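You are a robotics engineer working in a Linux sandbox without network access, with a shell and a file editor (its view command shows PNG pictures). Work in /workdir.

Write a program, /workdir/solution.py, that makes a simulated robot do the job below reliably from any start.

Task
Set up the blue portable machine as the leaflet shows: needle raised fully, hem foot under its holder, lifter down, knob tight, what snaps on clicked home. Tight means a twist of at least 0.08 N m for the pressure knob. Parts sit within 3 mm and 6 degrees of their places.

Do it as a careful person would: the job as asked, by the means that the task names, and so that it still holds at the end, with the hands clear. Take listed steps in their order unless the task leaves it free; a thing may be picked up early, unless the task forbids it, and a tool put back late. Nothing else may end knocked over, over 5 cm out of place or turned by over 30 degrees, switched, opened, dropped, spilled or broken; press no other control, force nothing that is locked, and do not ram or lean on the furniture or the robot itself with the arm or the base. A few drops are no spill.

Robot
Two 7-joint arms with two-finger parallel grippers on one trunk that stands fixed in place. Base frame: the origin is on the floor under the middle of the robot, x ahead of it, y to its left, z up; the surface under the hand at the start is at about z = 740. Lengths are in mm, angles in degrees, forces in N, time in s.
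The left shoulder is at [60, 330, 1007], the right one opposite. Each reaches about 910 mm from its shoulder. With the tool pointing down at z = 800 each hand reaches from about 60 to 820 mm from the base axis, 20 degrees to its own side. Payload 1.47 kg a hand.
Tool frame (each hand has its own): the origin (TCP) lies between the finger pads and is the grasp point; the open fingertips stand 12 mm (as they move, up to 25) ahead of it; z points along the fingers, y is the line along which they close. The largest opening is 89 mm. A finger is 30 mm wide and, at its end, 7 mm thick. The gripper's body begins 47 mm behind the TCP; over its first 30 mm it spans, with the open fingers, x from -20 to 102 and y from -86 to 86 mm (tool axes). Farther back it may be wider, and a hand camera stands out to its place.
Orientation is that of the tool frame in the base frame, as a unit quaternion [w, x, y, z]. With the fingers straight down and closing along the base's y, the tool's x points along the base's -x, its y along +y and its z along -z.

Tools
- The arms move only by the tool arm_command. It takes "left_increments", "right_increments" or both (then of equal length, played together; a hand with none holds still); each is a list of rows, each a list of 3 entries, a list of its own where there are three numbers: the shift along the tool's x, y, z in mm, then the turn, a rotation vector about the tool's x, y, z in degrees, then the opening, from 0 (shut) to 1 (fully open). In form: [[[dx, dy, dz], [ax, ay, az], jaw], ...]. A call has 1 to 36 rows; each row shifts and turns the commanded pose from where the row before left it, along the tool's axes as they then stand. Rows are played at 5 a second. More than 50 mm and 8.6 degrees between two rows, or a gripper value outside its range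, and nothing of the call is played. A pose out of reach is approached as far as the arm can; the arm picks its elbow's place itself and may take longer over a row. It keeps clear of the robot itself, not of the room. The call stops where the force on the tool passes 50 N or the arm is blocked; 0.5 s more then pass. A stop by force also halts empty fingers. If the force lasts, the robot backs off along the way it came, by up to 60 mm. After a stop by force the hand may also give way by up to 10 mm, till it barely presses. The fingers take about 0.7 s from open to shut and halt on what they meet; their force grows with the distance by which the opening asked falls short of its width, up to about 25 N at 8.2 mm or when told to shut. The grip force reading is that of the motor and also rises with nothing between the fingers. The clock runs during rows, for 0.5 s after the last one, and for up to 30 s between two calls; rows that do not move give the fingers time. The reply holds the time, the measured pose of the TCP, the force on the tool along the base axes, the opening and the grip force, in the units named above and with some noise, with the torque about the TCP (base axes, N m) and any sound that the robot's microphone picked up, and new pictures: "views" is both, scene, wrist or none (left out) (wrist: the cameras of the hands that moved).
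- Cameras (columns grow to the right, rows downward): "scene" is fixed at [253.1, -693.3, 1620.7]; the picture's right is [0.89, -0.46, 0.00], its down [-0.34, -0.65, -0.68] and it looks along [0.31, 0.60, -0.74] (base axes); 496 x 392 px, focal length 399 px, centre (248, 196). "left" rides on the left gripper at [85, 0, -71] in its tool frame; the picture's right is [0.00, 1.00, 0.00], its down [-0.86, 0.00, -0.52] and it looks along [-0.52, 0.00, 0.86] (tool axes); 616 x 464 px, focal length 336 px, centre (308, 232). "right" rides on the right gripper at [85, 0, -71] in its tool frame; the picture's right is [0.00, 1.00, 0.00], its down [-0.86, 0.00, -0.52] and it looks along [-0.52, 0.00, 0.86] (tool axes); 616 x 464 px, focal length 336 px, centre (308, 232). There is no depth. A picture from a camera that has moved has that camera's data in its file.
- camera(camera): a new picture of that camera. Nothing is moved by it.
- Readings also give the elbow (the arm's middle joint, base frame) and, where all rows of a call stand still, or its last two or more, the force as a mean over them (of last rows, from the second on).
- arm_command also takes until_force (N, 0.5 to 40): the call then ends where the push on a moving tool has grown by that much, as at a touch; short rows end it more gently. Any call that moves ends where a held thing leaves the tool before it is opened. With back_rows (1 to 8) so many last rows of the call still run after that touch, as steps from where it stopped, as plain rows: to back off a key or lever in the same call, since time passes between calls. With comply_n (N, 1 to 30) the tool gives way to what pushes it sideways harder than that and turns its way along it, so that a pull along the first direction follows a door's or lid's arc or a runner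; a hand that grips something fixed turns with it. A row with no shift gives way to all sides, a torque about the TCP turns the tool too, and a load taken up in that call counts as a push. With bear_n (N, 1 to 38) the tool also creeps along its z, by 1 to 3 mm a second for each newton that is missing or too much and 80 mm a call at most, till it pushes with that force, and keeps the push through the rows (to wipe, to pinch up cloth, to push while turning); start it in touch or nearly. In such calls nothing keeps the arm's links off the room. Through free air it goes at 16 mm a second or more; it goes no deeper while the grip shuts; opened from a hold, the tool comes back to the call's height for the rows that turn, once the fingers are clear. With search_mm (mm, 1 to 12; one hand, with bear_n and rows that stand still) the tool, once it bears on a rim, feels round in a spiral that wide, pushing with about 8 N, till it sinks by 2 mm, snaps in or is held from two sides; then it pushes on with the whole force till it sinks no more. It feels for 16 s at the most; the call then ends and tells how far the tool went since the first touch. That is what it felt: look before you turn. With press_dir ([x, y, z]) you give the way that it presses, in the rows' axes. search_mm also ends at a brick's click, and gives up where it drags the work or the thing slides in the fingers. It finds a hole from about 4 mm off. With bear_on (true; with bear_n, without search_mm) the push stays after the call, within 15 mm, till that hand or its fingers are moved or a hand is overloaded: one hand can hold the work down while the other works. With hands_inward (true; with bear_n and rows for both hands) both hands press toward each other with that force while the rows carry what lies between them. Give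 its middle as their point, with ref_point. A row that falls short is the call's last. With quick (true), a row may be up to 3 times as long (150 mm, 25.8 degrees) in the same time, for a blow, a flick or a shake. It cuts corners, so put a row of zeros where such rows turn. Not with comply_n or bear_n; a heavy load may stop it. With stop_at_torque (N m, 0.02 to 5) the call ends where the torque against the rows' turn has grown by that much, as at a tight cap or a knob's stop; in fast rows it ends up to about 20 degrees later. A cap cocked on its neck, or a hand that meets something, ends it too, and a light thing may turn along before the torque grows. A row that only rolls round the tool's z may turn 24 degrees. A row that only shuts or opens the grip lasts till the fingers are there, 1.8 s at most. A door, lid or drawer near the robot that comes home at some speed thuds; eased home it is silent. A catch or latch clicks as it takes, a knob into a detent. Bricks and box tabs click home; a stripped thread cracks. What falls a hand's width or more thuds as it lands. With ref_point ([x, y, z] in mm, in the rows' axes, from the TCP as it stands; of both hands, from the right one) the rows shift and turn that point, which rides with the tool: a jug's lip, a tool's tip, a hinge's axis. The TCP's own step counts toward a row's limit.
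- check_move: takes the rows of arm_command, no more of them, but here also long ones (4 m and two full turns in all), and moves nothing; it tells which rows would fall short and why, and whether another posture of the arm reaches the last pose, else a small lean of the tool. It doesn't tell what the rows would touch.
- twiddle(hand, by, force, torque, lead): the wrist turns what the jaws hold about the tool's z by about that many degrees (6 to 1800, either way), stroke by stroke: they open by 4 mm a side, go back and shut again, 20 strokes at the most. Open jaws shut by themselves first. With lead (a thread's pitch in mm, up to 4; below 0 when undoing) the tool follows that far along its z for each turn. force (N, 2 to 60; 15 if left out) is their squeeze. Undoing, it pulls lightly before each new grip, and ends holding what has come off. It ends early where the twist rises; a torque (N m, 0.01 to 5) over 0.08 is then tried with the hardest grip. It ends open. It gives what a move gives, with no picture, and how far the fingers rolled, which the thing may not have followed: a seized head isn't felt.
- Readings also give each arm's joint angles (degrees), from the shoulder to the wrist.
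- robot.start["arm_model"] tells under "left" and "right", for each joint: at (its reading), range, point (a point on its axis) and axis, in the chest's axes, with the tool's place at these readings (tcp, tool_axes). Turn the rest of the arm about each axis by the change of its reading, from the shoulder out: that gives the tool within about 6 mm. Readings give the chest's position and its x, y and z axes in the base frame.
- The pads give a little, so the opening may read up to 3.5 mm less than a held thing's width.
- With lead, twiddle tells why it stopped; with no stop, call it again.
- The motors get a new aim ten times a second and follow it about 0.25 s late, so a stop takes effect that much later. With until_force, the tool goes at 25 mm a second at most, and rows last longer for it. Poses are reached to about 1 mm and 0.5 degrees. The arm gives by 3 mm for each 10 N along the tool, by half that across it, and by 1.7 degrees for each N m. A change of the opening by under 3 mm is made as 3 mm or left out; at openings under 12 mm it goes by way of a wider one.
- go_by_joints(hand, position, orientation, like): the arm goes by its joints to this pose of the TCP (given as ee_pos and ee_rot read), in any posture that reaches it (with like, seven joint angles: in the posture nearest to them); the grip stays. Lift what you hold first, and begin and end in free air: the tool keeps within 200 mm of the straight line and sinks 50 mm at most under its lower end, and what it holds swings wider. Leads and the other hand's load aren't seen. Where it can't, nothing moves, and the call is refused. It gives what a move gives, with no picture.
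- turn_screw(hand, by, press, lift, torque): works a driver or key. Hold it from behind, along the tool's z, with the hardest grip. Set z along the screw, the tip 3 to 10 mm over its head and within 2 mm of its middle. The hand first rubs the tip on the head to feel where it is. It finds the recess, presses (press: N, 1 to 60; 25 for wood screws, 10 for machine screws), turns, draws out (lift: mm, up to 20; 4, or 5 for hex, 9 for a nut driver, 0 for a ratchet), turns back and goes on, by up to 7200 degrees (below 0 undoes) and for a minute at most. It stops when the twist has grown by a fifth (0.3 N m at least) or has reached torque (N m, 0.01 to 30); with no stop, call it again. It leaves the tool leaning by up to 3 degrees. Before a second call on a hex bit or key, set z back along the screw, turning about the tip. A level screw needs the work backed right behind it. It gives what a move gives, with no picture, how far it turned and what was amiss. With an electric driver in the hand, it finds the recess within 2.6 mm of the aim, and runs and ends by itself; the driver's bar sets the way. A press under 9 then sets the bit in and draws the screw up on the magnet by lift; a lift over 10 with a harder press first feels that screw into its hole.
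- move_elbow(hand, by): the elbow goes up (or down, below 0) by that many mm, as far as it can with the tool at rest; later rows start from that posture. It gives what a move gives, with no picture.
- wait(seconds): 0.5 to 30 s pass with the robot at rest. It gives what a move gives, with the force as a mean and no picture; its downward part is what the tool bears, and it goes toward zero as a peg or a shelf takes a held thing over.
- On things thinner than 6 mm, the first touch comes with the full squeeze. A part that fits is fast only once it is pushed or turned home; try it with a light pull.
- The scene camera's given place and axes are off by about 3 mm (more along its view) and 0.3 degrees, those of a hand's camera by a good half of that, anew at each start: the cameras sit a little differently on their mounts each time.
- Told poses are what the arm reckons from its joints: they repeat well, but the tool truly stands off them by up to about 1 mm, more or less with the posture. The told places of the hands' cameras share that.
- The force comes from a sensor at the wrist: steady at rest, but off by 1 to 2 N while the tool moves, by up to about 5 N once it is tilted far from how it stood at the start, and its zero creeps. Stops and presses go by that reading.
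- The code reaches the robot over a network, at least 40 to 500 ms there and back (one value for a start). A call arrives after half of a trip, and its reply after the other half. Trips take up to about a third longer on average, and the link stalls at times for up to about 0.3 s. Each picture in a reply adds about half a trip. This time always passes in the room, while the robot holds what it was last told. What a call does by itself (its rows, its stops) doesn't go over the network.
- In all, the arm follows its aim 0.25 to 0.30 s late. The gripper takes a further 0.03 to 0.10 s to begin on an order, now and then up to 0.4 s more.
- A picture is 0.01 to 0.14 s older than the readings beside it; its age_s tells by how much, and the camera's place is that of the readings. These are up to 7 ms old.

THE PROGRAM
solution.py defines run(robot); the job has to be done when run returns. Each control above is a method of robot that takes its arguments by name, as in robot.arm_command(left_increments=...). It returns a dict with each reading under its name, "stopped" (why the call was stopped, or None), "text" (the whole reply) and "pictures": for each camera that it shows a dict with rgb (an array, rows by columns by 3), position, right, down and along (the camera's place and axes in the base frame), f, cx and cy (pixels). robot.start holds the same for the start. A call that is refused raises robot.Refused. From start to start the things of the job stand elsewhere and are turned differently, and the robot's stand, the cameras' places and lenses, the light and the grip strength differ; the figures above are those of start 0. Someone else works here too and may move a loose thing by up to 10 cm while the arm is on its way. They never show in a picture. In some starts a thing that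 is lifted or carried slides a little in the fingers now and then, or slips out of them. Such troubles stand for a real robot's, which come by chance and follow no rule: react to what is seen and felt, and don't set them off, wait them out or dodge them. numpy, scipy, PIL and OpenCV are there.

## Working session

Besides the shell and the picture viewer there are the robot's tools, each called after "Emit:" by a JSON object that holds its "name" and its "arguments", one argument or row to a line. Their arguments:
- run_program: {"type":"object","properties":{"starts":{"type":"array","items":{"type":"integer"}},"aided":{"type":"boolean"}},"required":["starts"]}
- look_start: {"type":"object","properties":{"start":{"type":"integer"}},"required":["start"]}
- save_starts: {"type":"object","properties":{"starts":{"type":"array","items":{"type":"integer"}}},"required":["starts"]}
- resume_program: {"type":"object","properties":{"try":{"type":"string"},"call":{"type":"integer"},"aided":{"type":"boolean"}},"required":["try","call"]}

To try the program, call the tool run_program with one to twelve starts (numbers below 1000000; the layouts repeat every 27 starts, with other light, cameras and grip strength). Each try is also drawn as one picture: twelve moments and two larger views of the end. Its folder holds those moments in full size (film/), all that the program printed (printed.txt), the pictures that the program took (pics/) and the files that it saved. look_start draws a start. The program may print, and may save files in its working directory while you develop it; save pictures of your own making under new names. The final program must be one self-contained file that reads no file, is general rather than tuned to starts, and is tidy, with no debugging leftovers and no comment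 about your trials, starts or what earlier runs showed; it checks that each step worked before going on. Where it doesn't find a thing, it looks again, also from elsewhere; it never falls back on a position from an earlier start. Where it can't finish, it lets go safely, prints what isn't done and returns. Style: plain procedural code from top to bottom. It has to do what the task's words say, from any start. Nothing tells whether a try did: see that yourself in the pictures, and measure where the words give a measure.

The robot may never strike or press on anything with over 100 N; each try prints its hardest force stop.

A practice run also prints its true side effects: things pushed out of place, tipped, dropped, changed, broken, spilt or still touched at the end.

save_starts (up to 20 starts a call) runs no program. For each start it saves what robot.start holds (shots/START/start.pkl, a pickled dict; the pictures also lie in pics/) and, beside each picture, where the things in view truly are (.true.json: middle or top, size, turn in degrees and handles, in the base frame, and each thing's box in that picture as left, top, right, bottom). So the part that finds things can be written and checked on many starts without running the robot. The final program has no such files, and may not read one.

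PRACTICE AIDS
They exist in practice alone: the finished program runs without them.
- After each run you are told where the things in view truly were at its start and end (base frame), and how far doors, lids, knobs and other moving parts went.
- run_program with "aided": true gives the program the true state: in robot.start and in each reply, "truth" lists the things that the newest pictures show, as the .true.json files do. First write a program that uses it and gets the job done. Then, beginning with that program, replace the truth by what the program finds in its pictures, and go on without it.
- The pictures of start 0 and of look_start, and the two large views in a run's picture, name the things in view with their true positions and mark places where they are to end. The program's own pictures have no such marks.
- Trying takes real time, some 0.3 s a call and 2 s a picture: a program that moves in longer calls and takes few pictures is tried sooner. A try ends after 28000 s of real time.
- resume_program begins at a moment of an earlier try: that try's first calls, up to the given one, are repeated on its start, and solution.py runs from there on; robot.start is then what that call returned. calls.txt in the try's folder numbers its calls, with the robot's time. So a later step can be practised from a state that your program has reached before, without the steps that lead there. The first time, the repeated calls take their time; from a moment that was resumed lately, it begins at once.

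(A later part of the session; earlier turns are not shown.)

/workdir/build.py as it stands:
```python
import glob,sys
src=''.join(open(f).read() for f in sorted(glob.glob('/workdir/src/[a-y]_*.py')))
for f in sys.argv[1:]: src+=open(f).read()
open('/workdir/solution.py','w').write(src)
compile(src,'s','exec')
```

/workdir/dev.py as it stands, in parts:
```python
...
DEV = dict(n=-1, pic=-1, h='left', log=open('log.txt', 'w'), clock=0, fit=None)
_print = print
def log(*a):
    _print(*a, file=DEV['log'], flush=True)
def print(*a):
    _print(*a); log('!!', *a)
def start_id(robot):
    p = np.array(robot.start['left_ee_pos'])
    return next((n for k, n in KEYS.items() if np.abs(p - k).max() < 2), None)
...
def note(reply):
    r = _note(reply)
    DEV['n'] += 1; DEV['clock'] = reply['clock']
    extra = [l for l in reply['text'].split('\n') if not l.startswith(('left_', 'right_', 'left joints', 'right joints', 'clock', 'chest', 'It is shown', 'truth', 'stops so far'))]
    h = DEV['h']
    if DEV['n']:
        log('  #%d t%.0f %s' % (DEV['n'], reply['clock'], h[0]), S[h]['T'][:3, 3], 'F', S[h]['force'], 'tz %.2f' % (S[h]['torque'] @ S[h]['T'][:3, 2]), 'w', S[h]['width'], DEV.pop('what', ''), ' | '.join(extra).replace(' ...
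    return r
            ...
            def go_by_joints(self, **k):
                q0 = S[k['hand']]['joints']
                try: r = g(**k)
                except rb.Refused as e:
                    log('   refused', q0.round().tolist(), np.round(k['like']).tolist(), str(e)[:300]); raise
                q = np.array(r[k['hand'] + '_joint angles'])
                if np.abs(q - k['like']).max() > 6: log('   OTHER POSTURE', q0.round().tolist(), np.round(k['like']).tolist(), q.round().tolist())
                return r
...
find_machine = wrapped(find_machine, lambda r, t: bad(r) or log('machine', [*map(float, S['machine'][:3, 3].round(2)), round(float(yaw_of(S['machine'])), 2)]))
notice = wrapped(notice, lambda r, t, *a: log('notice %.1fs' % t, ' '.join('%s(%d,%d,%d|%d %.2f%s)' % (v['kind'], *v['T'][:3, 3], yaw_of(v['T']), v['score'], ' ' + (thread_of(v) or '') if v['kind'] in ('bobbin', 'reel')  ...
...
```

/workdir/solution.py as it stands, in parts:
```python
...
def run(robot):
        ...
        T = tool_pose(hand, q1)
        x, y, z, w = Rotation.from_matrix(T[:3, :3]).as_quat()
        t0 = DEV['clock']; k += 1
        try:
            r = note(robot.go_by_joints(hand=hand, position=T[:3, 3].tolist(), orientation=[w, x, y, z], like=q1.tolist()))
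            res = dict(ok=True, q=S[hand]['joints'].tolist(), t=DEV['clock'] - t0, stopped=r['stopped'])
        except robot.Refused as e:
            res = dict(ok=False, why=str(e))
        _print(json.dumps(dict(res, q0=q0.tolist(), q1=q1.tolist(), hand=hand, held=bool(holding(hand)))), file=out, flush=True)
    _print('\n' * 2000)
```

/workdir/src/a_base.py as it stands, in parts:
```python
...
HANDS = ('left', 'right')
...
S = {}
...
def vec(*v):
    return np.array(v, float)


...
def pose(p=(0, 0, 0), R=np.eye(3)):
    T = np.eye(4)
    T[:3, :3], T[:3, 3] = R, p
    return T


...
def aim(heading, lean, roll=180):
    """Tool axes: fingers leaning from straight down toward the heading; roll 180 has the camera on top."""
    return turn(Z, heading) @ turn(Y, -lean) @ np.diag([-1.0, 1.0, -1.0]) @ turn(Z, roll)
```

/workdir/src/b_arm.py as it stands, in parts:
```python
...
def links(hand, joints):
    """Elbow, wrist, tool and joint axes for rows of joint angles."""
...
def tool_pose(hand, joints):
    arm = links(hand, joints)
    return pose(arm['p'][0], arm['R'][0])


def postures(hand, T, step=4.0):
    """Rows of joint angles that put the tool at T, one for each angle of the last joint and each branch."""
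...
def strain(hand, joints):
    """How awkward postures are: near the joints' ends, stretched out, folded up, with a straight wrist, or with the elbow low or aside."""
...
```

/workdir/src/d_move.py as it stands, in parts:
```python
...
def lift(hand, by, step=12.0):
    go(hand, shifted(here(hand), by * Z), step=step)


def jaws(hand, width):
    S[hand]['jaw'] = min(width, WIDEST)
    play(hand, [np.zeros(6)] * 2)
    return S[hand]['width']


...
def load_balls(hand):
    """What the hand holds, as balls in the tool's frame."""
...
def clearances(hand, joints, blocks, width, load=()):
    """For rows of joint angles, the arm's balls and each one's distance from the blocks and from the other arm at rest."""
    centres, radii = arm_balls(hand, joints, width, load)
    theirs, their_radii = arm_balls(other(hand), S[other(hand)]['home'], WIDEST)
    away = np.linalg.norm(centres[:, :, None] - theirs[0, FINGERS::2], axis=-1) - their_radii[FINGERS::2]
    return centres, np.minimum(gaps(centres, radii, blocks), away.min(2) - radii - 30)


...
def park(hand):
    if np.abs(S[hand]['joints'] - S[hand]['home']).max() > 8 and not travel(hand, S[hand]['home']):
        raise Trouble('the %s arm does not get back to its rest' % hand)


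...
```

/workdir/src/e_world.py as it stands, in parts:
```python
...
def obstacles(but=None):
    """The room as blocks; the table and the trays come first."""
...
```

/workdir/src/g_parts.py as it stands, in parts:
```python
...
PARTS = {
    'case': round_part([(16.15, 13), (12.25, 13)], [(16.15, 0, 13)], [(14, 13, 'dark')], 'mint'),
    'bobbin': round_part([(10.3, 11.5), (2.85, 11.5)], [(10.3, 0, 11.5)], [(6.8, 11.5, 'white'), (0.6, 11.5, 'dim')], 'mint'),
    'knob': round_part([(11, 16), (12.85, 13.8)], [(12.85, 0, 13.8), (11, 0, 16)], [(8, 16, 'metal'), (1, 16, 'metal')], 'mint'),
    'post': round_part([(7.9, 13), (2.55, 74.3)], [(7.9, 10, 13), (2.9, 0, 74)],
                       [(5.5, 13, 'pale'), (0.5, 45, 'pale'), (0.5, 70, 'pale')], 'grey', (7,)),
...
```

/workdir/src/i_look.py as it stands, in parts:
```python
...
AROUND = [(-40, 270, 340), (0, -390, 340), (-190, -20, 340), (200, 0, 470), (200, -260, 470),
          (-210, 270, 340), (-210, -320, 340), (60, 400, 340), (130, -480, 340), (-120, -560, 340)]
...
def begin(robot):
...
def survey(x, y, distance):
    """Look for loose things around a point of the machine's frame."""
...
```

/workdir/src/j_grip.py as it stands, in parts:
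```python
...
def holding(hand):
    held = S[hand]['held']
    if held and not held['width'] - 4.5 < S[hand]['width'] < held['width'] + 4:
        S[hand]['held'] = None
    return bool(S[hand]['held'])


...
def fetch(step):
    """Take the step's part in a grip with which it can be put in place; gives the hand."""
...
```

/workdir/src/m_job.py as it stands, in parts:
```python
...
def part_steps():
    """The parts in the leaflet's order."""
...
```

```bash
cd /workdir && cat > tmp/legs2.py <<'EOF'
import sys,re,glob
sys.path.insert(0,'/workdir')
from dv import *
for f in sorted(glob.glob('runs/020_*/legs.json')):
    for k,l in enumerate(open(f)):
        d=json.loads(l);hand=d['hand']
        a,b=np.array(d['q0']),np.array(d['q1'])
        L=links(hand,np.array([a,b]))
        if not d['ok'] or ('start7' in f and k<45): print(k,'ok ' if d['ok'] else 'REF',a.round().astype(int).tolist(),b.round().astype(int).tolist(),L['p'][0].round(),L['p'][1].round())
EOF
python3 tmp/legs2.py; grep -h refused runs/020_start{15,4}/log.txt | cut -c1-150
```

```text
4 REF [-46, -21, 80, 86, -23, 98, 89] [-83, 8, 142, 105, -39, 108, 126] [ 436.  115. 1219.] [ 382.  135. 1118.]
11 REF [41, -34, -7, 108, -9, 89, 18] [80, -30, -3, 124, -70, 112, 102] [ 363.  182. 1226.] [ 349.  173. 1249.]
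31 REF [-9, 15, 30, 75, -35, 107, 118] [-53, -10, 87, 86, -17, 110, 118] [ 554.  327. 1134.] [ 411.  155. 1167.]
34 REF [69, 16, -53, 71, -15, 116, 118] [-87, -31, 87, 72, 19, 135, 154] [ 478.  231. 1175.] [ 357.  144. 1171.]
39 REF [57, 28, -77, 82, 10, 118, 146] [29, -14, -6, 151, -16, -28, 10] [ 456.  364. 1095.] [ 521.   78. 1100.]
0 ok  [6, -43, -2, 138, -4, 54, 6] [-24, -23, 3, 110, 22, 69, -42] [ 440.  314. 1130.] [ 499.  410. 1212.]
1 REF [-24, -23, 3, 110, 22, 70, -42] [57, 17, -37, 69, -1, 95, 82] [ 499.  411. 1212.] [ 549.  113. 1151.]
2 ok  [-24, -23, 3, 110, 22, 70, -42] [46, -36, 0, 137, -7, 58, 18] [ 499.  411. 1212.] [ 343.   72. 1083.]
3 REF [44, -36, 1, 137, -6, 57, 17] [-66, -32, 89, 116, -50, 57, 106] [ 342.   71. 1084.] [ 578.  211. 1103.]
4 REF [44, -36, 1, 137, -6, 57, 17] [-72, -3, 85, 92, 19, 72, -46] [ 342.   71. 1084.] [ 567.  137. 1157.]
5 ok  [44, -36, 1, 137, -6, 57, 17] [-44, -27, 7, 118, 25, 92, -98] [ 342.   71. 1084.] [ 385.  435. 1129.]
6 ok  [-45, -27, 8, 118, 26, 92, -98] [20, -32, 4, 133, 15, 60, -34] [ 385.  435. 1129.] [ 403.  127. 1091.]
7 ok  [20, -32, 4, 133, 15, 60, -34] [22, 2, -35, 72, 23, 101, -74] [ 403.  127. 1090.] [ 529.  325. 1250.]
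8 REF [13, 1, -25, 72, 23, 101, -74] [3, -16, 28, 98, -12, 85, 62] [ 529.  324. 1249.] [ 448.  140. 1200.]
9 ok  [13, 1, -25, 72, 23, 101, -74] [14, -24, 3, 127, 20, 21, -22] [ 529.  324. 1249.] [ 562.  173. 1217.]
10 ok  [13, -24, 4, 127, 21, 22, -23] [-44, -19, 52, 125, -47, 60, 98] [ 561.  173. 1217.] [ 531.  394. 1090.]
11 ok  [-42, -18, 50, 125, -48, 61, 99] [15, -65, 2, 158, -55, 71, 82] [ 531.  394. 1091.] [ 344.  426. 1109.]
12 ok  [17, -65, 0, 158, -56, 73, 83] [7, -20, -10, 124, 17, 28, -26] [ 344.  426. 1108.] [ 596.  349. 1190.]
13 ok  [7, -20, -10, 124, 17, 28, -26] [22, -24, -18, 135, 4, 17, -14] [ 596.  349. 1189.] [ 580.  292. 1139.]
14 ok  [22, -24, -17, 135, 5, 17, -15] [47, -42, -10, 137, 141, -39, -138] [ 579.  293. 1139.] [ 402.  240. 1109.]
15 ok  [50, -42, -11, 137, 138, -41, -135] [-34, -4, 100, 99, 130, -73, -90] [ 402.  240. 1109.] [ 385.   65. 1165.]
16 ok  [-33, -5, 98, 100, 131, -73, -90] [-44, 18, 80, 83, 123, -69, -118] [ 385.   65. 1165.] [ 578.  310. 1182.]
17 ok  [-43, 18, 80, 82, 122, -69, -118] [-59, -7, 71, 115, 119, -29, -98] [ 577.  309. 1183.] [ 597.  372. 1104.]
18 ok  [-53, -6, 66, 116, 117, -30, -96] [-89, -20, 60, 89, 37, 84, -50] [ 596.  372. 1104.] [ 565.  367. 1225.]
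19 ok  [-82, -17, 58, 90, 34, 82, -48] [7, -44, 7, 130, 6, 69, -2] [ 565.  366. 1225.] [ 390.  227. 1166.]
20 ok  [7, -45, 7, 130, 6, 69, -2] [-42, 6, 66, 75, -27, 87, 54] [ 390.  227. 1166.] [ 586.  241. 1241.]
21 REF [-44, 7, 68, 75, -28, 88, 54] [-93, -34, 112, 98, -43, 78, 106] [ 585.  240. 1242.] [ 591.  239. 1103.]
22 ok  [-44, 7, 68, 75, -28, 88, 54] [-1, -41, 4, 149, 75, 61, -98] [ 585.  240. 1242.] [ 412.  137. 1122.]
23 ok  [1, -41, 3, 149, 74, 60, -98] [-67, 17, 67, 82, 48, 118, -102] [ 412.  137. 1121.] [ 446.  206. 1249.]
24 ok  [-66, 16, 65, 82, 49, 118, -102] [1, -58, -3, 146, -21, 66, 38] [ 445.  206. 1250.] [ 354.  406. 1111.]
25 ok  [1, -58, -3, 146, -20, 66, 37] [-4, -29, 7, 135, 17, 45, -26] [ 354.  405. 1111.] [ 500.  270. 1090.]
26 ok  [-4, -29, 8, 135, 17, 45, -26] [-18, -30, 6, 128, 23, 57, -42] [ 501.  270. 1089.] [ 488.  355. 1130.]
27 ok  [-17, -30, 5, 128, 22, 57, -42] [10, -38, 7, 127, -14, 66, 38] [ 489.  355. 1130.] [ 431.  262. 1167.]
28 REF [9, -38, 8, 128, -13, 65, 38] [-65, -11, 93, 96, -19, 85, 94] [ 431.  261. 1167.] [ 508.  153. 1117.]
29 ok  [9, -38, 8, 128, -13, 65, 38] [33, -7, -45, 85, 13, 87, -54] [ 431.  261. 1167.] [ 537.  388. 1229.]
30 ok  [30, -7, -42, 84, 14, 87, -55] [15, -15, 1, 95, 2, 77, -6] [ 537.  389. 1230.] [ 505.  193. 1239.]
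31 ok  [16, -15, 0, 95, 2, 77, -6] [-70, 1, 97, 78, -22, 106, 98] [ 506.  193. 1240.] [ 486.  225. 1212.]
32 ok  [-61, 2, 89, 78, -23, 106, 99] [53, -38, -11, 132, -38, 50, 46] [ 486.  225. 1212.] [ 435.  116. 1183.]
33 ok  [50, -38, -9, 132, -36, 49, 44] [44, -47, -9, 146, -16, 39, 14] [ 435.  116. 1183.] [ 397.  120. 1138.]
34 REF [43, -47, -8, 146, -15, 39, 13] [23, -16, 6, 119, -11, 36, 18] [ 396.  119. 1138.] [ 539.   78. 1173.]
35 ok  [43, -47, -8, 146, -15, 39, 13] [-13, 21, 5, 74, 38, 102, -110] [ 396.  119. 1138.] [ 585.  251. 1116.]
36 ok  [-13, 20, 4, 74, 39, 102, -110] [4, -48, 3, 131, -14, 78, 42] [ 585.  251. 1115.] [ 363.  348. 1160.]
37 REF [3, -48, 4, 131, -14, 78, 42] [27, 17, 10, 79, -28, 82, 86] [ 363.  348. 1160.] [ 587.   80. 1092.]
38 ok  [3, -48, 4, 131, -14, 78, 42] [-20, -25, 8, 121, 1, 59, 6] [ 363.  348. 1160.] [ 496.  423. 1147.]
39 REF [-20, -25, 8, 120, 0, 59, 6] [-9, -15, 41, 109, -6, 102, 138] [ 497.  423. 1147.] [ 353.  176. 1086.]
40 ok  [-20, -25, 8, 120, 0, 59, 6] [15, -9, 13, 100, -14, 108, 138] [ 497.  423. 1147.] [ 390.  221. 1127.]
41 ok  [11, -9, 17, 100, -14, 108, 138] [36, -36, -8, 122, 16, 68, -42] [ 390.  221. 1127.] [ 376.  109. 1194.]
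42 ok  [36, -36, -8, 122, 16, 68, -42] [12, -39, -4, 116, 25, 86, -58] [ 376.  108. 1194.] [ 358.  192. 1231.]
43 ok  [13, -39, -5, 116, 24, 86, -58] [-15, 12, -8, 75, 33, 101, -102] [ 358.  193. 1231.] [ 567.  384. 1160.]
44 ok  [-15, 12, -8, 75, 33, 101, -102] [-21, -15, 8, 104, 26, 68, -50] [ 568.  383. 1160.] [ 552.  345. 1199.]
46 REF [-32, -40, 3, 121, 27, 78, -50] [-26, -20, 38, 120, 14, 44, -2] [ 407.  400. 1209.] [ 559.  183. 1115.]
49 REF [22, -32, 8, 114, -38, 82, 70] [56, 28, -38, 60, -25, 118, 110] [ 432.  275. 1250.] [ 522.  209. 1168.]
50 REF [22, -32, 8, 114, -38, 82, 70] [-72, -7, 102, 97, -38, 86, 98] [ 432.  275. 1250.] [ 539.  211. 1139.]
51 REF [22, -32, 8, 114, -38, 82, 70] [-12, -3, 53, 107, -35, 98, 122] [ 432.  275. 1250.] [ 438.  193. 1082.]
56 REF [30, -27, -18, 131, -50, 49, 66] [0, -15, 21, 122, -8, 28, 18] [ 536.  340. 1121.] [ 579.  131. 1142.]
66 REF [-31, -17, 16, 113, 2, 71, 10] [73, -4, -32, 76, -15, 104, 70] [ 492.  434. 1116.] [ 431.  104. 1245.]
69 REF [11, -22, -4, 109, -18, 87, 70] [25, 12, 24, 81, -49, 88, 90] [ 442.  366. 1166.] [ 562.   68. 1175.]
70 REF [11, -22, -4, 109, -18, 87, 70] [-53, -29, 75, 92, 13, 103, 114] [ 442.  366. 1166.] [ 382.   77. 1125.]
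74 REF [22, -30, -11, 118, -18, 104, 133] [71, 3, -18, 95, -23, 100, 126] [ 340.  360. 1122.] [ 393.   62. 1091.]
82 REF [8, -39, -6, 125, -22, 92, 83] [-24, -13, 59, 99, -7, 81, 70] [ 344.  415. 1138.] [ 446.   66. 1139.]
83 REF [8, -39, -6, 125, -22, 92, 83] [32, -19, -1, 108, 6, 65, -14] [ 344.  415. 1138.] [ 457.   74. 1196.]
88 REF [-66, -10, 82, 87, -33, 84, 78] [-42, -25, 70, 120, -38, 33, 78] [ 564.  284. 1231.] [ 566.   80. 1123.]
89 REF [-66, -10, 82, 87, -33, 84, 78] [30, 27, 12, 63, -36, 125, 134] [ 564.  284. 1231.] [ 498.  159. 1111.]
   refused [37.0, 20.0, -11.0, 142.0, 103.0, -37.0, -30.0] [-10.0, -43.0, -27.0, 144.0, -2.0, 30.0, -46.0] it found no way there; nothing moved
   refused [12.0, 20.0, -6.0, 109.0, 88.0, -26.0, -68.0] [0.0, -43.0, 2.0, 138.0, 1.0, 54.0, 2.0] it found no way there; nothing moved
   refused [12.0, 20.0, -6.0, 109.0, 88.0, -26.0, -68.0] [-0.0, -41.0, 2.0, 131.0, 0.0, 60.0, 2.0] it found no way there; nothing moved
travel refused
   refused [2.0, -20.0, 1.0, 148.0, -4.0, 20.0, 6.0] [-26.0, 30.0, -2.0, 142.0, -69.0, -50.0, 10.0] it found no way there; nothing moved
   refused [-23.0, 32.0, 4.0, 134.0, -65.0, -42.0, 16.0] [6.0, -43.0, -2.0, 138.0, -4.0, 54.0, 6.0] it found no way there; nothing moved
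   refused [-25.0, 25.0, 6.0, 133.0, -74.0, -40.0, 27.0] [6.0, -43.0, -2.0, 138.0, -4.0, 54.0, 6.0] it found no way there; nothing moved
   refused [-26.0, 20.0, 6.0, 130.0, -84.0, -39.0, 40.0] [6.0, -43.0, -2.0, 138.0, -4.0, 54.0, 6.0] it found no way there; nothing moved
travel refused
```

```bash
cd /workdir && cat > x7.py <<'EOF'
import json
def run(robot):
    n = start_id(robot)
    begin(robot)
    notice(find_machine(), PARTS, S['machine'][:3, 3], 450)
    for h in HANDS: park(h)
    hand = HANDS[n % 2]; side = 1 - 2 * (n % 2)
    rng = np.random.default_rng(n)
    out = open('legs.json', 'w')
    pickle.dump({k: v for k, v in S.items() if k != 'robot'}, open('state.pkl', 'wb'))
    blocks = obstacles()
    k = 0
    while k < 110:
        q0 = S[hand]['joints']
        p = vec(rng.uniform(380, 750), side * rng.uniform(-60, 450), rng.uniform(880, 1150))
        R = aim(side * rng.uniform(-70, 90), rng.uniform(20, 70))
        qs = postures(hand, pose(p, R))
        if not len(qs): continue
        c = strain(hand, qs) + rng.uniform(0, 60, len(qs)) + 60 * (qs[:, 5] * q0[5] > 0) * rng.integers(2)
        q1 = qs[np.argmin(c)]
        if c.min() > 200: continue
        js = np.linspace(q0, q1, 50)
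        if clearances(hand, js, blocks, 88)[1].min() < 30: continue
        P = links(hand, js)['p']
        if np.linalg.norm(P - np.linspace(P[0], P[-1], 50), axis=1).max() > 200: continue
        if min(P[0, 2], P[-1, 2]) - P[:, 2].min() > 40 or P[:, 2].min() < 860: continue
        T = tool_pose(hand, q1)
        x, y, z, w = Rotation.from_matrix(T[:3, :3]).as_quat()
        t0 = DEV['clock']; k += 1
        try:
            r = note(robot.go_by_joints(hand=hand, position=T[:3, 3].tolist(), orientation=[w, x, y, z], like=q1.tolist()))
            res = dict(ok=True, q=S[hand]['joints'].tolist(), t=DEV['clock'] - t0, stopped=r['stopped'])
        except robot.Refused as e:
            res = dict(ok=False, why=str(e))
        _print(json.dumps(dict(res, q0=q0.tolist(), q1=q1.tolist(), hand=hand, held=False)), file=out, flush=True)
    _print('\n' * 2000)
EOF
python3 build.py dev.py x7.py
```

```text
(no output)
```

Emit:
{"name": "run_program", "arguments": {
  "starts": [4,7,13]
}}

```text
start 4: the program ran to its end; ended at 333 s after 122 calls; force stops 0; side effects: none; picture: runs/021_start4/film.png
truly, at the start (base frame, mm): bobbin case middle [595.0, 290.0, 750.0], turned -90.0 degrees; wound bobbin middle [585.0, 220.0, 750.0], turned -90.0 degrees; bed extension middle [432.0, 64.0, 765.0], turned 171.0 degrees; rolled hem foot middle [519.0, 291.0, 758.0], turned -90.0 degrees; spool felt middle [510.0, -363.0, 754.0], turned -99.0 degrees; cotton reel middle [634.0, -383.0, 765.0], turned -99.0 degrees; spool felt middle [500.0, -427.0, 754.0], turned -99.0 degrees; cotton reel middle [624.0, -447.0, 765.0], turned -99.0 degrees; hook cover middle [317.0, 171.0, 746.0], turned 162.0 degrees; unwound bobbin middle [525.0, 220.0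, 750.0], turned -90.0 degrees; pressure knob middle [637.0, 203.0, 752.0], turned -90.0 degrees; spool post middle [693.0, -392.0, 784.0], turned -99.0 degrees; spool cap middle [572.0, -373.0, 751.0], turned -99.0 degrees; spool post middle [685.0, -442.0, 784.0], turned -99.0 degrees; spool cap middle [561.0, -437.0, 751.0], turned -99.0 degrees; foot lifter middle [611.0, -27.0, 890.0], turned to 0.1 degrees (shut 0.0, open 50.0)
truly, at the end (base frame, mm): bobbin case middle [595.0, 290.0, 750.0], turned -90.0 degrees; wound bobbin middle [585.0, 220.0, 750.0], turned -90.0 degrees; bed extension middle [432.0, 64.0, 765.0], turned 171.0 degrees; rolled hem foot middle [519.0, 291.0, 758.0], turned -90.0 degrees; spool felt middle [510.0, -363.0, 754.0], turned -99.0 degrees; cotton reel middle [634.0, -383.0, 765.0], turned -99.0 degrees; spool felt middle [500.0, -427.0, 754.0], turned -99.0 degrees; cotton reel middle [624.0, -447.0, 765.0], turned -99.0 degrees; hook cover middle [317.0, 171.0, 746.0], turned 162.0 degrees; unwound bobbin middle [525.0, 220.0, 750.0], turned -90.0 degrees; pressure knob middle [637.0, 203.0, 752.0], turned -90.0 degrees; spool post middle [693.0, -392.0, 784.0], turned -99.0 degrees; spool cap middle [572.0, -373.0, 751.0], turned -99.0 degrees; spool post middle [685.0, -442.0, 784.0], turned -99.0 degrees; spool cap middle [561.0, -437.0, 751.0], turned -99.0 degrees; balance wheel middle [648.0, -239.0, 926.0], turned to -0.0 degrees (shut 0.0, open 200.0)
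truly, parts that move: foot lifter turns from 0 (shut) to 50 (open) degrees: 0.1 at the start, 0.1 to 0.1 on the way, 0.1 at the end; balance wheel turns from 0 (shut) to 200 (open) degrees: -0 at the start, -0 to -0 on the way, -0 at the end

start 7: the program ran to its end; ended at 355 s after 123 calls; force stops 0; side effects: none; picture: runs/021_start7/film.png
truly, at the start (base frame, mm): bobbin case middle [533.0, 311.0, 750.0], turned -109.0 degrees; wound bobbin middle [501.0, 248.0, 750.0], turned -109.0 degrees; bed extension middle [390.0, -143.0, 765.0], turned -151.0 degrees; rolled hem foot middle [462.0, 336.0, 758.0], turned -109.0 degrees; spool felt middle [555.0, -400.0, 754.0], turned -70.0 degrees; cotton reel middle [673.0, -358.0, 765.0], turned -70.0 degrees; spool felt middle [577.0, -462.0, 754.0], turned -70.0 degrees; cotton reel middle [694.0, -419.0, 765.0], turned -70.0 degrees; hook cover middle [437.0, 117.0, 746.0], turned -99.0 degrees; unwound bobbin middle [444.0, 267.0, 750.0], turned -109.0 degrees; pressure knob middle [545.0, 215.0, 752.0], turned -109.0 degrees; spool post middle [729.0, -338.0, 784.0], turned -70.0 degrees; spool cap middle [613.0, -379.0, 751.0], turned -70.0 degrees; spool post middle [746.0, -385.0, 784.0], turned -70.0 degrees; spool cap middle [635.0, -441.0, 751.0], turned -70.0 degrees; foot lifter middle [611.0, -27.0, 890.0], turned to 0.1 degrees (shut 0.0, open 50.0)
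truly, at the end (base frame, mm): bobbin case middle [533.0, 311.0, 750.0], turned -109.0 degrees; wound bobbin middle [501.0, 248.0, 750.0], turned -109.0 degrees; bed extension middle [390.0, -143.0, 765.0], turned -151.0 degrees; rolled hem foot middle [462.0, 336.0, 758.0], turned -109.0 degrees; spool felt middle [555.0, -400.0, 754.0], turned -70.0 degrees; cotton reel middle [673.0, -358.0, 765.0], turned -70.0 degrees; spool felt middle [577.0, -462.0, 754.0], turned -70.0 degrees; cotton reel middle [694.0, -419.0, 765.0], turned -70.0 degrees; hook cover middle [437.0, 117.0, 746.0], turned -99.0 degrees; unwound bobbin middle [444.0, 267.0, 750.0], turned -109.0 degrees; pressure knob middle [545.0, 215.0, 752.0], turned -109.0 degrees; spool post middle [729.0, -338.0, 784.0], turned -70.0 degrees; spool cap middle [613.0, -379.0, 751.0], turned -70.0 degrees; spool post middle [746.0, -385.0, 784.0], turned -70.0 degrees; spool cap middle [635.0, -441.0, 751.0], turned -70.0 degrees; balance wheel middle [648.0, -239.0, 926.0], turned to 0.2 degrees (shut 0.0, open 200.0)
truly, parts that move: foot lifter turns from 0 (shut) to 50 (open) degrees: 0.1 at the start, 0.1 to 0.1 on the way, 0.1 at the end; balance wheel turns from 0 (shut) to 200 (open) degrees: -0 at the start, -0 to 0.2 on the way, 0.2 at the end

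start 13: the program ran to its end; ended at 379 s after 122 calls; force stops 0; side effects: none; picture: runs/021_start13/film.png
truly, at the start (base frame, mm): bobbin case middle [666.0, 360.0, 750.0], turned -93.0 degrees; wound bobbin middle [653.0, 290.0, 750.0], turned -93.0 degrees; bed extension middle [472.0, 3.0, 765.0], turned -73.0 degrees; rolled hem foot middle [591.0, 365.0, 758.0], turned -93.0 degrees; spool felt middle [542.0, -288.0, 754.0], turned -77.0 degrees; cotton reel middle [664.0, -260.0, 765.0], turned -77.0 degrees; spool felt middle [557.0, -352.0, 754.0], turned -77.0 degrees; cotton reel middle [678.0, -323.0, 765.0], turned -77.0 degrees; hook cover middle [544.0, 273.0, 756.0], turned 84.0 degrees; unwound bobbin middle [593.0, 294.0, 750.0], turned -93.0 degrees; pressure knob middle [704.0, 271.0, 752.0], turned -93.0 degrees; spool post middle [722.0, -246.0, 784.0], turned -77.0 degrees; spool cap middle [602.0, -274.0, 751.0], turned -77.0 degrees; spool post middle [733.0, -295.0, 784.0], turned -77.0 degrees; spool cap middle [617.0, -338.0, 751.0], turned -77.0 degrees; balance wheel middle [698.0, -190.0, 926.0], turned to -0.0 degrees (shut 0.0, open 200.0)
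truly, at the end (base frame, mm): bobbin case middle [666.0, 360.0, 750.0], turned -93.0 degrees; wound bobbin middle [653.0, 290.0, 750.0], turned -93.0 degrees; bed extension middle [472.0, 3.0, 765.0], turned -73.0 degrees; rolled hem foot middle [591.0, 365.0, 758.0], turned -93.0 degrees; spool felt middle [542.0, -288.0, 754.0], turned -77.0 degrees; cotton reel middle [664.0, -260.0, 765.0], turned -77.0 degrees; spool felt middle [557.0, -352.0, 754.0], turned -77.0 degrees; cotton reel middle [678.0, -323.0, 765.0], turned -77.0 degrees; hook cover middle [544.0, 273.0, 756.0], turned 84.0 degrees; unwound bobbin middle [593.0, 294.0, 750.0], turned -93.0 degrees; pressure knob middle [704.0, 271.0, 752.0], turned -93.0 degrees; spool post middle [722.0, -246.0, 784.0], turned -77.0 degrees; spool cap middle [602.0, -274.0, 751.0], turned -77.0 degrees; spool post middle [733.0, -295.0, 784.0], turned -77.0 degrees; spool cap middle [617.0, -338.0, 751.0], turned -77.0 degrees; balance wheel middle [698.0, -190.0, 926.0], turned to -0.0 degrees (shut 0.0, open 200.0)
truly, parts that move: balance wheel turns from 0 (shut) to 200 (open) degrees: -0 at the start, -0 to -0 on the way, -0 at the end; foot lifter turns from 0 (shut) to 50 (open) degrees: 0.1 at the start, 0.1 to 0.1 on the way, 0.1 at the end
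```

```bash
cd /workdir && cat > tmp/legs3.py <<'EOF'
import sys,re,glob
sys.path.insert(0,'/workdir')
from dv import *
rows=[]
for f in sorted(glob.glob('runs/021_*/legs.json')):
    for l in open(f):
        d=json.loads(l);hand=d['hand']
        a,b=np.array(d['q0']),np.array(d['q1'])
        q=np.linspace(a,b,60);L=links(hand,q);p=L['p'];R=L['R']
        dev=np.linalg.norm(p-np.linspace(p[0],p[-1],60),axis=1).max()
        u=p[-1]-p[0];s=np.clip((p-p[0])@u/(u@u),0,1);seg=np.linalg.norm(p-p[0]-s[:,None]*u,axis=1).max()
        lean=np.degrees(np.arccos(-R[:,2,2]))
        rows.append(dict(ok=d['ok'],dev=dev,seg=seg,len=np.linalg.norm(u),sink=min(p[0,2],p[-1,2])-p[:,2].min(),rise=p[:,2].max()-max(p[0,2],p[-1,2]),lean=lean.max()-max(lean[0],lean[-1]),dq=np.abs(a-b).max(),flip=a[5]*b[5]<0,a=a,b=b,off=np.abs(np.array(d.get('q',b))-b).max(),t=d.get('t',0),st=d.get('stopped')))
print(len(rows),sum(r['ok'] for r in rows))
for k,edges in (('dev',[0,40,60,80,100,120,140,160,180,200]),('seg',[0,40,60,80,100,120,140,160,200]),('sink',[0,1,10,20,30,50]),('lean',[0,1,5,10,20,30,90]),('dq',[0,50,100,130,160,200,360]),('flip',[0,.5,2])):
    print(k,' '.join('%g-%g: %d/%d'%(lo,hi,sum(not r['ok'] for r in rows if lo<=r[k]<hi),sum(1 for r in rows if lo<=r[k]<hi)) for lo,hi in zip(edges,edges[1:])))
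for r in sorted(rows,key=lambda r:r['seg']):
    if not r['ok'] and r['seg']<110 or r['off']>12 or r['st']: print('ok' if r['ok'] else 'REF','dev %d seg %d len %d sink %d rise %d lean %d off %d'%tuple(r[k] for k in 'dev seg len sink rise lean off'.split()),r['a'].round().astype(int).tolist(),r['b'].round().astype(int).tolist(),r['st'] or '')
EOF
python3 tmp/legs3.py
```

```text
330 328
dev 0-40: 0/95 40-60: 0/39 60-80: 0/38 80-100: 0/31 100-120: 0/24 120-140: 0/18 140-160: 1/26 160-180: 0/28 180-200: 1/31
seg 0-40: 0/122 40-60: 0/38 60-80: 0/39 80-100: 0/30 100-120: 0/21 120-140: 0/25 140-160: 2/28 160-200: 0/27
sink 0-1: 2/258 1-10: 0/38 10-20: 0/13 20-30: 0/11 30-50: 0/10
lean 0-1: 0/210 1-5: 2/28 5-10: 0/31 10-20: 0/40 20-30: 0/19 30-90: 0/2
dq 0-50: 0/44 50-100: 1/122 100-130: 1/83 130-160: 0/44 160-200: 0/25 200-360: 0/12
flip 0-0.5: 0/184 0.5-2: 2/146
ok dev 61 seg 20 len 225 sink 0 rise 0 lean 0 off 12 [-65, -12, 35, 116, -140, -58, 110] [-84, -2, 84, 117, -93, 23, 106] 
ok dev 150 seg 150 len 430 sink 0 rise 77 lean 10 off 12 [-16, -26, 0, 152, 3, 32, -6] [31, 3, 15, 119, 148, -15, -142] 
```

```bash
cd /workdir && cat > tmp/legs4.py <<'EOF'
import sys,re,glob
sys.path.insert(0,'/workdir')
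from dv import *
from scipy.spatial.transform import Slerp
legs=[]
for l in open('runs/020_start13/legs.json'):
    d=json.loads(l);legs.append((d['ok'],'left',np.array(d['q0']),np.array(d['q1']),'exp'))
for f in sorted(glob.glob('runs/019_*/log.txt')+glob.glob('runs/020_*/log.txt')):
    hand='right' if '019_start13' in f else 'left'
    for l in open(f):
        m=re.match(r'   (refused) (\[.*?\]) (\[.*?\])',l)
        if m: legs.append((False,hand,np.array(eval(m.group(2))),np.array(eval(m.group(3))),f[5:17]))
out=[]
for ok,hand,a,b,tag in legs:
    q=np.linspace(a,b,60);L=links(hand,q);p=L['p'];R=L['R']
    Rs=Slerp([0,1],Rotation.from_matrix(R[[0,-1]]))(np.linspace(0,1,60)).as_matrix()
    ang=np.degrees(Rotation.from_matrix(Rs.transpose(0,2,1)@R).magnitude()).max()
    zdev=np.degrees(np.arccos(np.clip(np.sum(Rs[:,:,2]*R[:,:,2],1),-1,1))).max()
    u=p[-1]-p[0];s=np.clip((p-p[0])@u/(u@u),0,1);seg=np.linalg.norm(p-p[0]-s[:,None]*u,axis=1).max()
    out.append((seg,'%s %s seg %3d len %3d ang %2d zdev %2d flip %d'%('ok ' if ok else 'REF',tag,seg,np.linalg.norm(u),ang,zdev,a[5]*b[5]<0)))
for k,s in sorted(out):
    if k>45 or 'REF' in s or 'flip 1' in s: print(s)
EOF
python3 tmp/legs4.py | awk '{printf "%s%s", $0, (NR%2?"   | ":"\n")}'
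```

```text
REF exp seg  37 len 116 ang  7 zdev  6 flip 0   | REF exp seg  38 len 226 ang  6 zdev  6 flip 0
REF exp seg  40 len  28 ang 19 zdev 18 flip 0   | REF 019_start13/ seg  50 len 295 ang 18 zdev 18 flip 1
REF 019_start13/ seg  50 len 284 ang 18 zdev 17 flip 1   | REF 019_start7/l seg  51 len 310 ang 64 zdev 63 flip 0
REF 019_start7/l seg  52 len 278 ang 64 zdev 64 flip 0   | ok  exp seg  53 len 361 ang  7 zdev  7 flip 0
REF 019_start7/l seg  54 len 244 ang 66 zdev 66 flip 0   | ok  exp seg  56 len 316 ang  4 zdev  3 flip 0
REF 019_start7/l seg  56 len 337 ang 62 zdev 61 flip 0   | REF 019_start7/l seg  60 len 301 ang 63 zdev 62 flip 0
ok  exp seg  61 len 290 ang 10 zdev  9 flip 0   | REF 019_start13/ seg  62 len 334 ang 21 zdev 20 flip 1
REF 019_start13/ seg  62 len 364 ang  5 zdev  5 flip 1   | ok  exp seg  63 len 217 ang 10 zdev  8 flip 0
REF 019_start15/ seg  74 len 112 ang 19 zdev 17 flip 1   | REF 020_start4/l seg  75 len 168 ang 14 zdev 12 flip 1
REF 019_start15/ seg  82 len 180 ang 28 zdev 26 flip 1   | REF 019_start15/ seg  83 len 151 ang 23 zdev 21 flip 1
REF 019_start15/ seg  87 len 110 ang 25 zdev 24 flip 1   | REF 019_start15/ seg  89 len 189 ang 29 zdev 26 flip 1
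ok  exp seg  91 len 250 ang 40 zdev 39 flip 0   | REF 019_start13/ seg  94 len 388 ang 15 zdev 15 flip 1
REF 019_start13/ seg 100 len 369 ang 25 zdev 24 flip 1   | REF 019_start15/ seg 103 len 119 ang 29 zdev 29 flip 0
REF 019_start13/ seg 104 len 394 ang 19 zdev 18 flip 1   | REF 019_start13/ seg 106 len 359 ang 27 zdev 26 flip 1
REF 019_start7/l seg 107 len 284 ang 26 zdev 26 flip 1   | REF 019_start15/ seg 107 len 176 ang 32 zdev 31 flip 1
REF 019_start15/ seg 115 len 163 ang 35 zdev 34 flip 1   | REF 019_start13/ seg 116 len 366 ang 23 zdev 23 flip 1
REF 019_start7/l seg 116 len 337 ang 22 zdev 21 flip 1   | REF 019_start13/ seg 118 len 418 ang 21 zdev 20 flip 1
REF 019_start7/l seg 120 len 302 ang 28 zdev 27 flip 1   | REF 019_start15/ seg 122 len 147 ang 35 zdev 35 flip 1
REF 019_start13/ seg 122 len 414 ang 24 zdev 23 flip 1   | REF 019_start15/ seg 124 len 222 ang 24 zdev 24 flip 1
REF 019_start15/ seg 126 len 155 ang 32 zdev 31 flip 1   | REF 019_start15/ seg 126 len 156 ang 32 zdev 31 flip 1
REF 020_start4/l seg 127 len 347 ang 22 zdev 21 flip 1   | REF 019_start15/ seg 127 len 158 ang 29 zdev 29 flip 1
REF 019_start13/ seg 130 len 271 ang 25 zdev 25 flip 1   | REF 020_start4/l seg 130 len 305 ang 25 zdev 24 flip 1
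REF exp seg 136 len 149 ang 24 zdev 24 flip 0   | REF 019_start15/ seg 137 len 122 ang 33 zdev 33 flip 1
REF 019_start13/ seg 138 len 452 ang 29 zdev 28 flip 1   | REF 020_start4/l seg 138 len 273 ang 27 zdev 27 flip 1
REF 019_start13/ seg 139 len 304 ang 27 zdev 26 flip 1   | REF 019_start15/ seg 140 len 126 ang 35 zdev 34 flip 1
REF 019_start15/ seg 140 len 217 ang 28 zdev 28 flip 1   | REF 020_start15/ seg 143 len 308 ang 27 zdev 27 flip 1
REF 019_start15/ seg 144 len 264 ang 29 zdev 29 flip 1   | REF 019_start15/ seg 145 len 297 ang 27 zdev 27 flip 1
REF 020_start15/ seg 146 len 379 ang 22 zdev 21 flip 1   | REF 019_start13/ seg 146 len 265 ang 29 zdev 29 flip 1
REF 019_start13/ seg 146 len 264 ang 28 zdev 28 flip 1   | REF 019_start15/ seg 147 len 207 ang 30 zdev 30 flip 1
REF 019_start15/ seg 147 len 211 ang 30 zdev 30 flip 1   | REF 020_start15/ seg 152 len 322 ang 29 zdev 29 flip 1
REF 019_start13/ seg 155 len 276 ang 30 zdev 30 flip 1   | REF 019_start15/ seg 157 len 213 ang 32 zdev 31 flip 1
REF 019_start13/ seg 158 len 278 ang 32 zdev 32 flip 1   | REF exp seg 190 len 293 ang 177 zdev 62 flip 1
```

```bash
cd /workdir && python3 - <<'EOF'
s=open('x7.py').read()
s=s.replace("""    hand = HANDS[n % 2]; side = 1 - 2 * (n % 2)
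""","""    hand, side = 'left', 1
    if n == 7: jaws(hand, 0)
    else:
        survey(*AROUND[0])
        hand = fetch(part_steps()[0]); lift(hand, 100)
""").replace("blocks, 88)[1]","blocks, 40, load_balls(hand))[1]").replace("held=False","held=bool(holding(hand))").replace("k < 110","k < 100")
open('x7.py','w').write(s)
EOF
python3 build.py dev.py x7.py
```

```text
(no output)
```

Emit:
{"name": "run_program", "arguments": {
  "starts": [4,7,13]
}}

```text
start 4: the program ran to its end; ended at 173 s after 131 calls; force stops 0; side effects: portable case is still touched; picture: runs/022_start4/film.png
truly, at the start (base frame, mm): bobbin case middle [595.0, 290.0, 750.0], turned -90.0 degrees; wound bobbin middle [585.0, 220.0, 750.0], turned -90.0 degrees; bed extension middle [432.0, 64.0, 765.0], turned 171.0 degrees; rolled hem foot middle [519.0, 291.0, 758.0], turned -90.0 degrees; spool felt middle [510.0, -363.0, 754.0], turned -99.0 degrees; cotton reel middle [634.0, -383.0, 765.0], turned -99.0 degrees; spool felt middle [500.0, -427.0, 754.0], turned -99.0 degrees; cotton reel middle [624.0, -447.0, 765.0], turned -99.0 degrees; hook cover middle [317.0, 171.0, 746.0], turned 162.0 degrees; unwound bobbin middle [525.0, 220.0, 750.0], turned -90.0 degrees; pressure knob middle [637.0, 203.0, 752.0], turned -90.0 degrees; spool post middle [693.0, -392.0, 784.0], turned -99.0 degrees; spool cap middle [572.0, -373.0, 751.0], turned -99.0 degrees; spool post middle [685.0, -442.0, 784.0], turned -99.0 degrees; spool cap middle [561.0, -437.0, 751.0], turned -99.0 degrees; foot lifter middle [611.0, -27.0, 890.0], turned to 0.1 degrees (shut 0.0, open 50.0)
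truly, at the end (base frame, mm): bobbin case middle [565.0, 224.0, 918.0], turned -45.0 degrees; wound bobbin middle [585.0, 220.0, 750.0], turned -90.0 degrees; bed extension middle [432.0, 64.0, 765.0], turned 171.0 degrees; rolled hem foot middle [519.0, 291.0, 758.0], turned -90.0 degrees; spool felt middle [510.0, -363.0, 754.0], turned -99.0 degrees; cotton reel middle [634.0, -383.0, 765.0], turned -99.0 degrees; spool felt middle [500.0, -427.0, 754.0], turned -99.0 degrees; cotton reel middle [624.0, -447.0, 765.0], turned -99.0 degrees; unwound bobbin middle [525.0, 220.0, 750.0], turned -90.0 degrees; pressure knob middle [637.0, 203.0, 752.0], turned -90.0 degrees; spool post middle [693.0, -392.0, 784.0], turned -99.0 degrees; spool cap middle [572.0, -373.0, 751.0], turned -99.0 degrees; spool post middle [685.0, -442.0, 784.0], turned -99.0 degrees; spool cap middle [561.0, -437.0, 751.0], turned -99.0 degrees; hook parts tray middle [605.0, 255.0, 748.0], turned -90.0 degrees; foot lifter middle [611.0, -27.0, 890.0], turned to 0.1 degrees (shut 0.0, open 50.0)
truly, parts that move: foot lifter turns from 0 (shut) to 50 (open) degrees: 0.1 at the start, 0.1 to 0.1 on the way, 0.1 at the end; balance wheel turns from 0 (shut) to 200 (open) degrees: -0 at the start, -0 to -0 on the way, -0 at the end

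start 7: the program ran to its end; ended at 328 s after 114 calls; force stops 0; side effects: none; picture: runs/022_start7/film.png
truly, at the start (base frame, mm): bobbin case middle [533.0, 311.0, 750.0], turned -109.0 degrees; wound bobbin middle [501.0, 248.0, 750.0], turned -109.0 degrees; bed extension middle [390.0, -143.0, 765.0], turned -151.0 degrees; rolled hem foot middle [462.0, 336.0, 758.0], turned -109.0 degrees; spool felt middle [555.0, -400.0, 754.0], turned -70.0 degrees; cotton reel middle [673.0, -358.0, 765.0], turned -70.0 degrees; spool felt middle [577.0, -462.0, 754.0], turned -70.0 degrees; cotton reel middle [694.0, -419.0, 765.0], turned -70.0 degrees; hook cover middle [437.0, 117.0, 746.0], turned -99.0 degrees; unwound bobbin middle [444.0, 267.0, 750.0], turned -109.0 degrees; pressure knob middle [545.0, 215.0, 752.0], turned -109.0 degrees; spool post middle [729.0, -338.0, 784.0], turned -70.0 degrees; spool cap middle [613.0, -379.0, 751.0], turned -70.0 degrees; spool post middle [746.0, -385.0, 784.0], turned -70.0 degrees; spool cap middle [635.0, -441.0, 751.0], turned -70.0 degrees; foot lifter middle [611.0, -27.0, 890.0], turned to 0.1 degrees (shut 0.0, open 50.0)
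truly, at the end (base frame, mm): bobbin case middle [533.0, 311.0, 750.0], turned -109.0 degrees; wound bobbin middle [501.0, 248.0, 750.0], turned -109.0 degrees; bed extension middle [390.0, -143.0, 765.0], turned -151.0 degrees; rolled hem foot middle [462.0, 336.0, 758.0], turned -109.0 degrees; spool felt middle [555.0, -400.0, 754.0], turned -70.0 degrees; cotton reel middle [673.0, -358.0, 765.0], turned -70.0 degrees; spool felt middle [577.0, -462.0, 754.0], turned -70.0 degrees; cotton reel middle [694.0, -419.0, 765.0], turned -70.0 degrees; hook cover middle [437.0, 117.0, 746.0], turned -99.0 degrees; unwound bobbin middle [444.0, 267.0, 750.0], turned -109.0 degrees; pressure knob middle [545.0, 215.0, 752.0], turned -109.0 degrees; spool post middle [729.0, -338.0, 784.0], turned -70.0 degrees; spool cap middle [613.0, -379.0, 751.0], turned -70.0 degrees; spool post middle [746.0, -385.0, 784.0], turned -70.0 degrees; spool cap middle [635.0, -441.0, 751.0], turned -70.0 degrees; balance wheel middle [648.0, -239.0, 926.0], turned to -0.0 degrees (shut 0.0, open 200.0)
truly, parts that move: foot lifter turns from 0 (shut) to 50 (open) degrees: 0.1 at the start, 0.1 to 0.1 on the way, 0.1 at the end; balance wheel turns from 0 (shut) to 200 (open) degrees: -0 at the start, -0 to -0 on the way, -0 at the end

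start 13: the program ran to its end; ended at 371 s after 131 calls; force stops 0; side effects: none; picture: runs/022_start13/film.png
truly, at the start (base frame, mm): bobbin case middle [666.0, 360.0, 750.0], turned -93.0 degrees; wound bobbin middle [653.0, 290.0, 750.0], turned -93.0 degrees; bed extension middle [472.0, 3.0, 765.0], turned -73.0 degrees; rolled hem foot middle [591.0, 365.0, 758.0], turned -93.0 degrees; spool felt middle [542.0, -288.0, 754.0], turned -77.0 degrees; cotton reel middle [664.0, -260.0, 765.0], turned -77.0 degrees; spool felt middle [557.0, -352.0, 754.0], turned -77.0 degrees; cotton reel middle [678.0, -323.0, 765.0], turned -77.0 degrees; hook cover middle [544.0, 273.0, 756.0], turned 84.0 degrees; unwound bobbin middle [593.0, 294.0, 750.0], turned -93.0 degrees; pressure knob middle [704.0, 271.0, 752.0], turned -93.0 degrees; spool post middle [722.0, -246.0, 784.0], turned -77.0 degrees; spool cap middle [602.0, -274.0, 751.0], turned -77.0 degrees; spool post middle [733.0, -295.0, 784.0], turned -77.0 degrees; spool cap middle [617.0, -338.0, 751.0], turned -77.0 degrees; balance wheel middle [698.0, -190.0, 926.0], turned to -0.0 degrees (shut 0.0, open 200.0)
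truly, at the end (base frame, mm): bobbin case middle [521.0, -85.0, 746.0], turned -2.0 degrees; wound bobbin middle [653.0, 290.0, 750.0], turned -93.0 degrees; bed extension middle [472.0, 3.0, 765.0], turned -73.0 degrees; rolled hem foot middle [591.0, 365.0, 758.0], turned -93.0 degrees; spool felt middle [542.0, -288.0, 754.0], turned -77.0 degrees; cotton reel middle [664.0, -260.0, 765.0], turned -77.0 degrees; spool felt middle [557.0, -352.0, 754.0], turned -77.0 degrees; cotton reel middle [678.0, -323.0, 765.0], turned -77.0 degrees; hook cover middle [544.0, 273.0, 756.0], turned 84.0 degrees; unwound bobbin middle [593.0, 294.0, 750.0], turned -93.0 degrees; pressure knob middle [704.0, 271.0, 752.0], turned -93.0 degrees; spool post middle [722.0, -246.0, 784.0], turned -77.0 degrees; spool cap middle [602.0, -274.0, 751.0], turned -77.0 degrees; spool post middle [733.0, -295.0, 784.0], turned -77.0 degrees; spool cap middle [617.0, -338.0, 751.0], turned -77.0 degrees; foot lifter middle [661.0, 23.0, 890.0], turned to 0.1 degrees (shut 0.0, open 50.0)
truly, parts that move: balance wheel turns from 0 (shut) to 200 (open) degrees: -0 at the start, -0 to -0 on the way, -0 at the end; foot lifter turns from 0 (shut) to 50 (open) degrees: 0.1 at the start, 0.1 to 0.1 on the way, 0.1 at the end
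```

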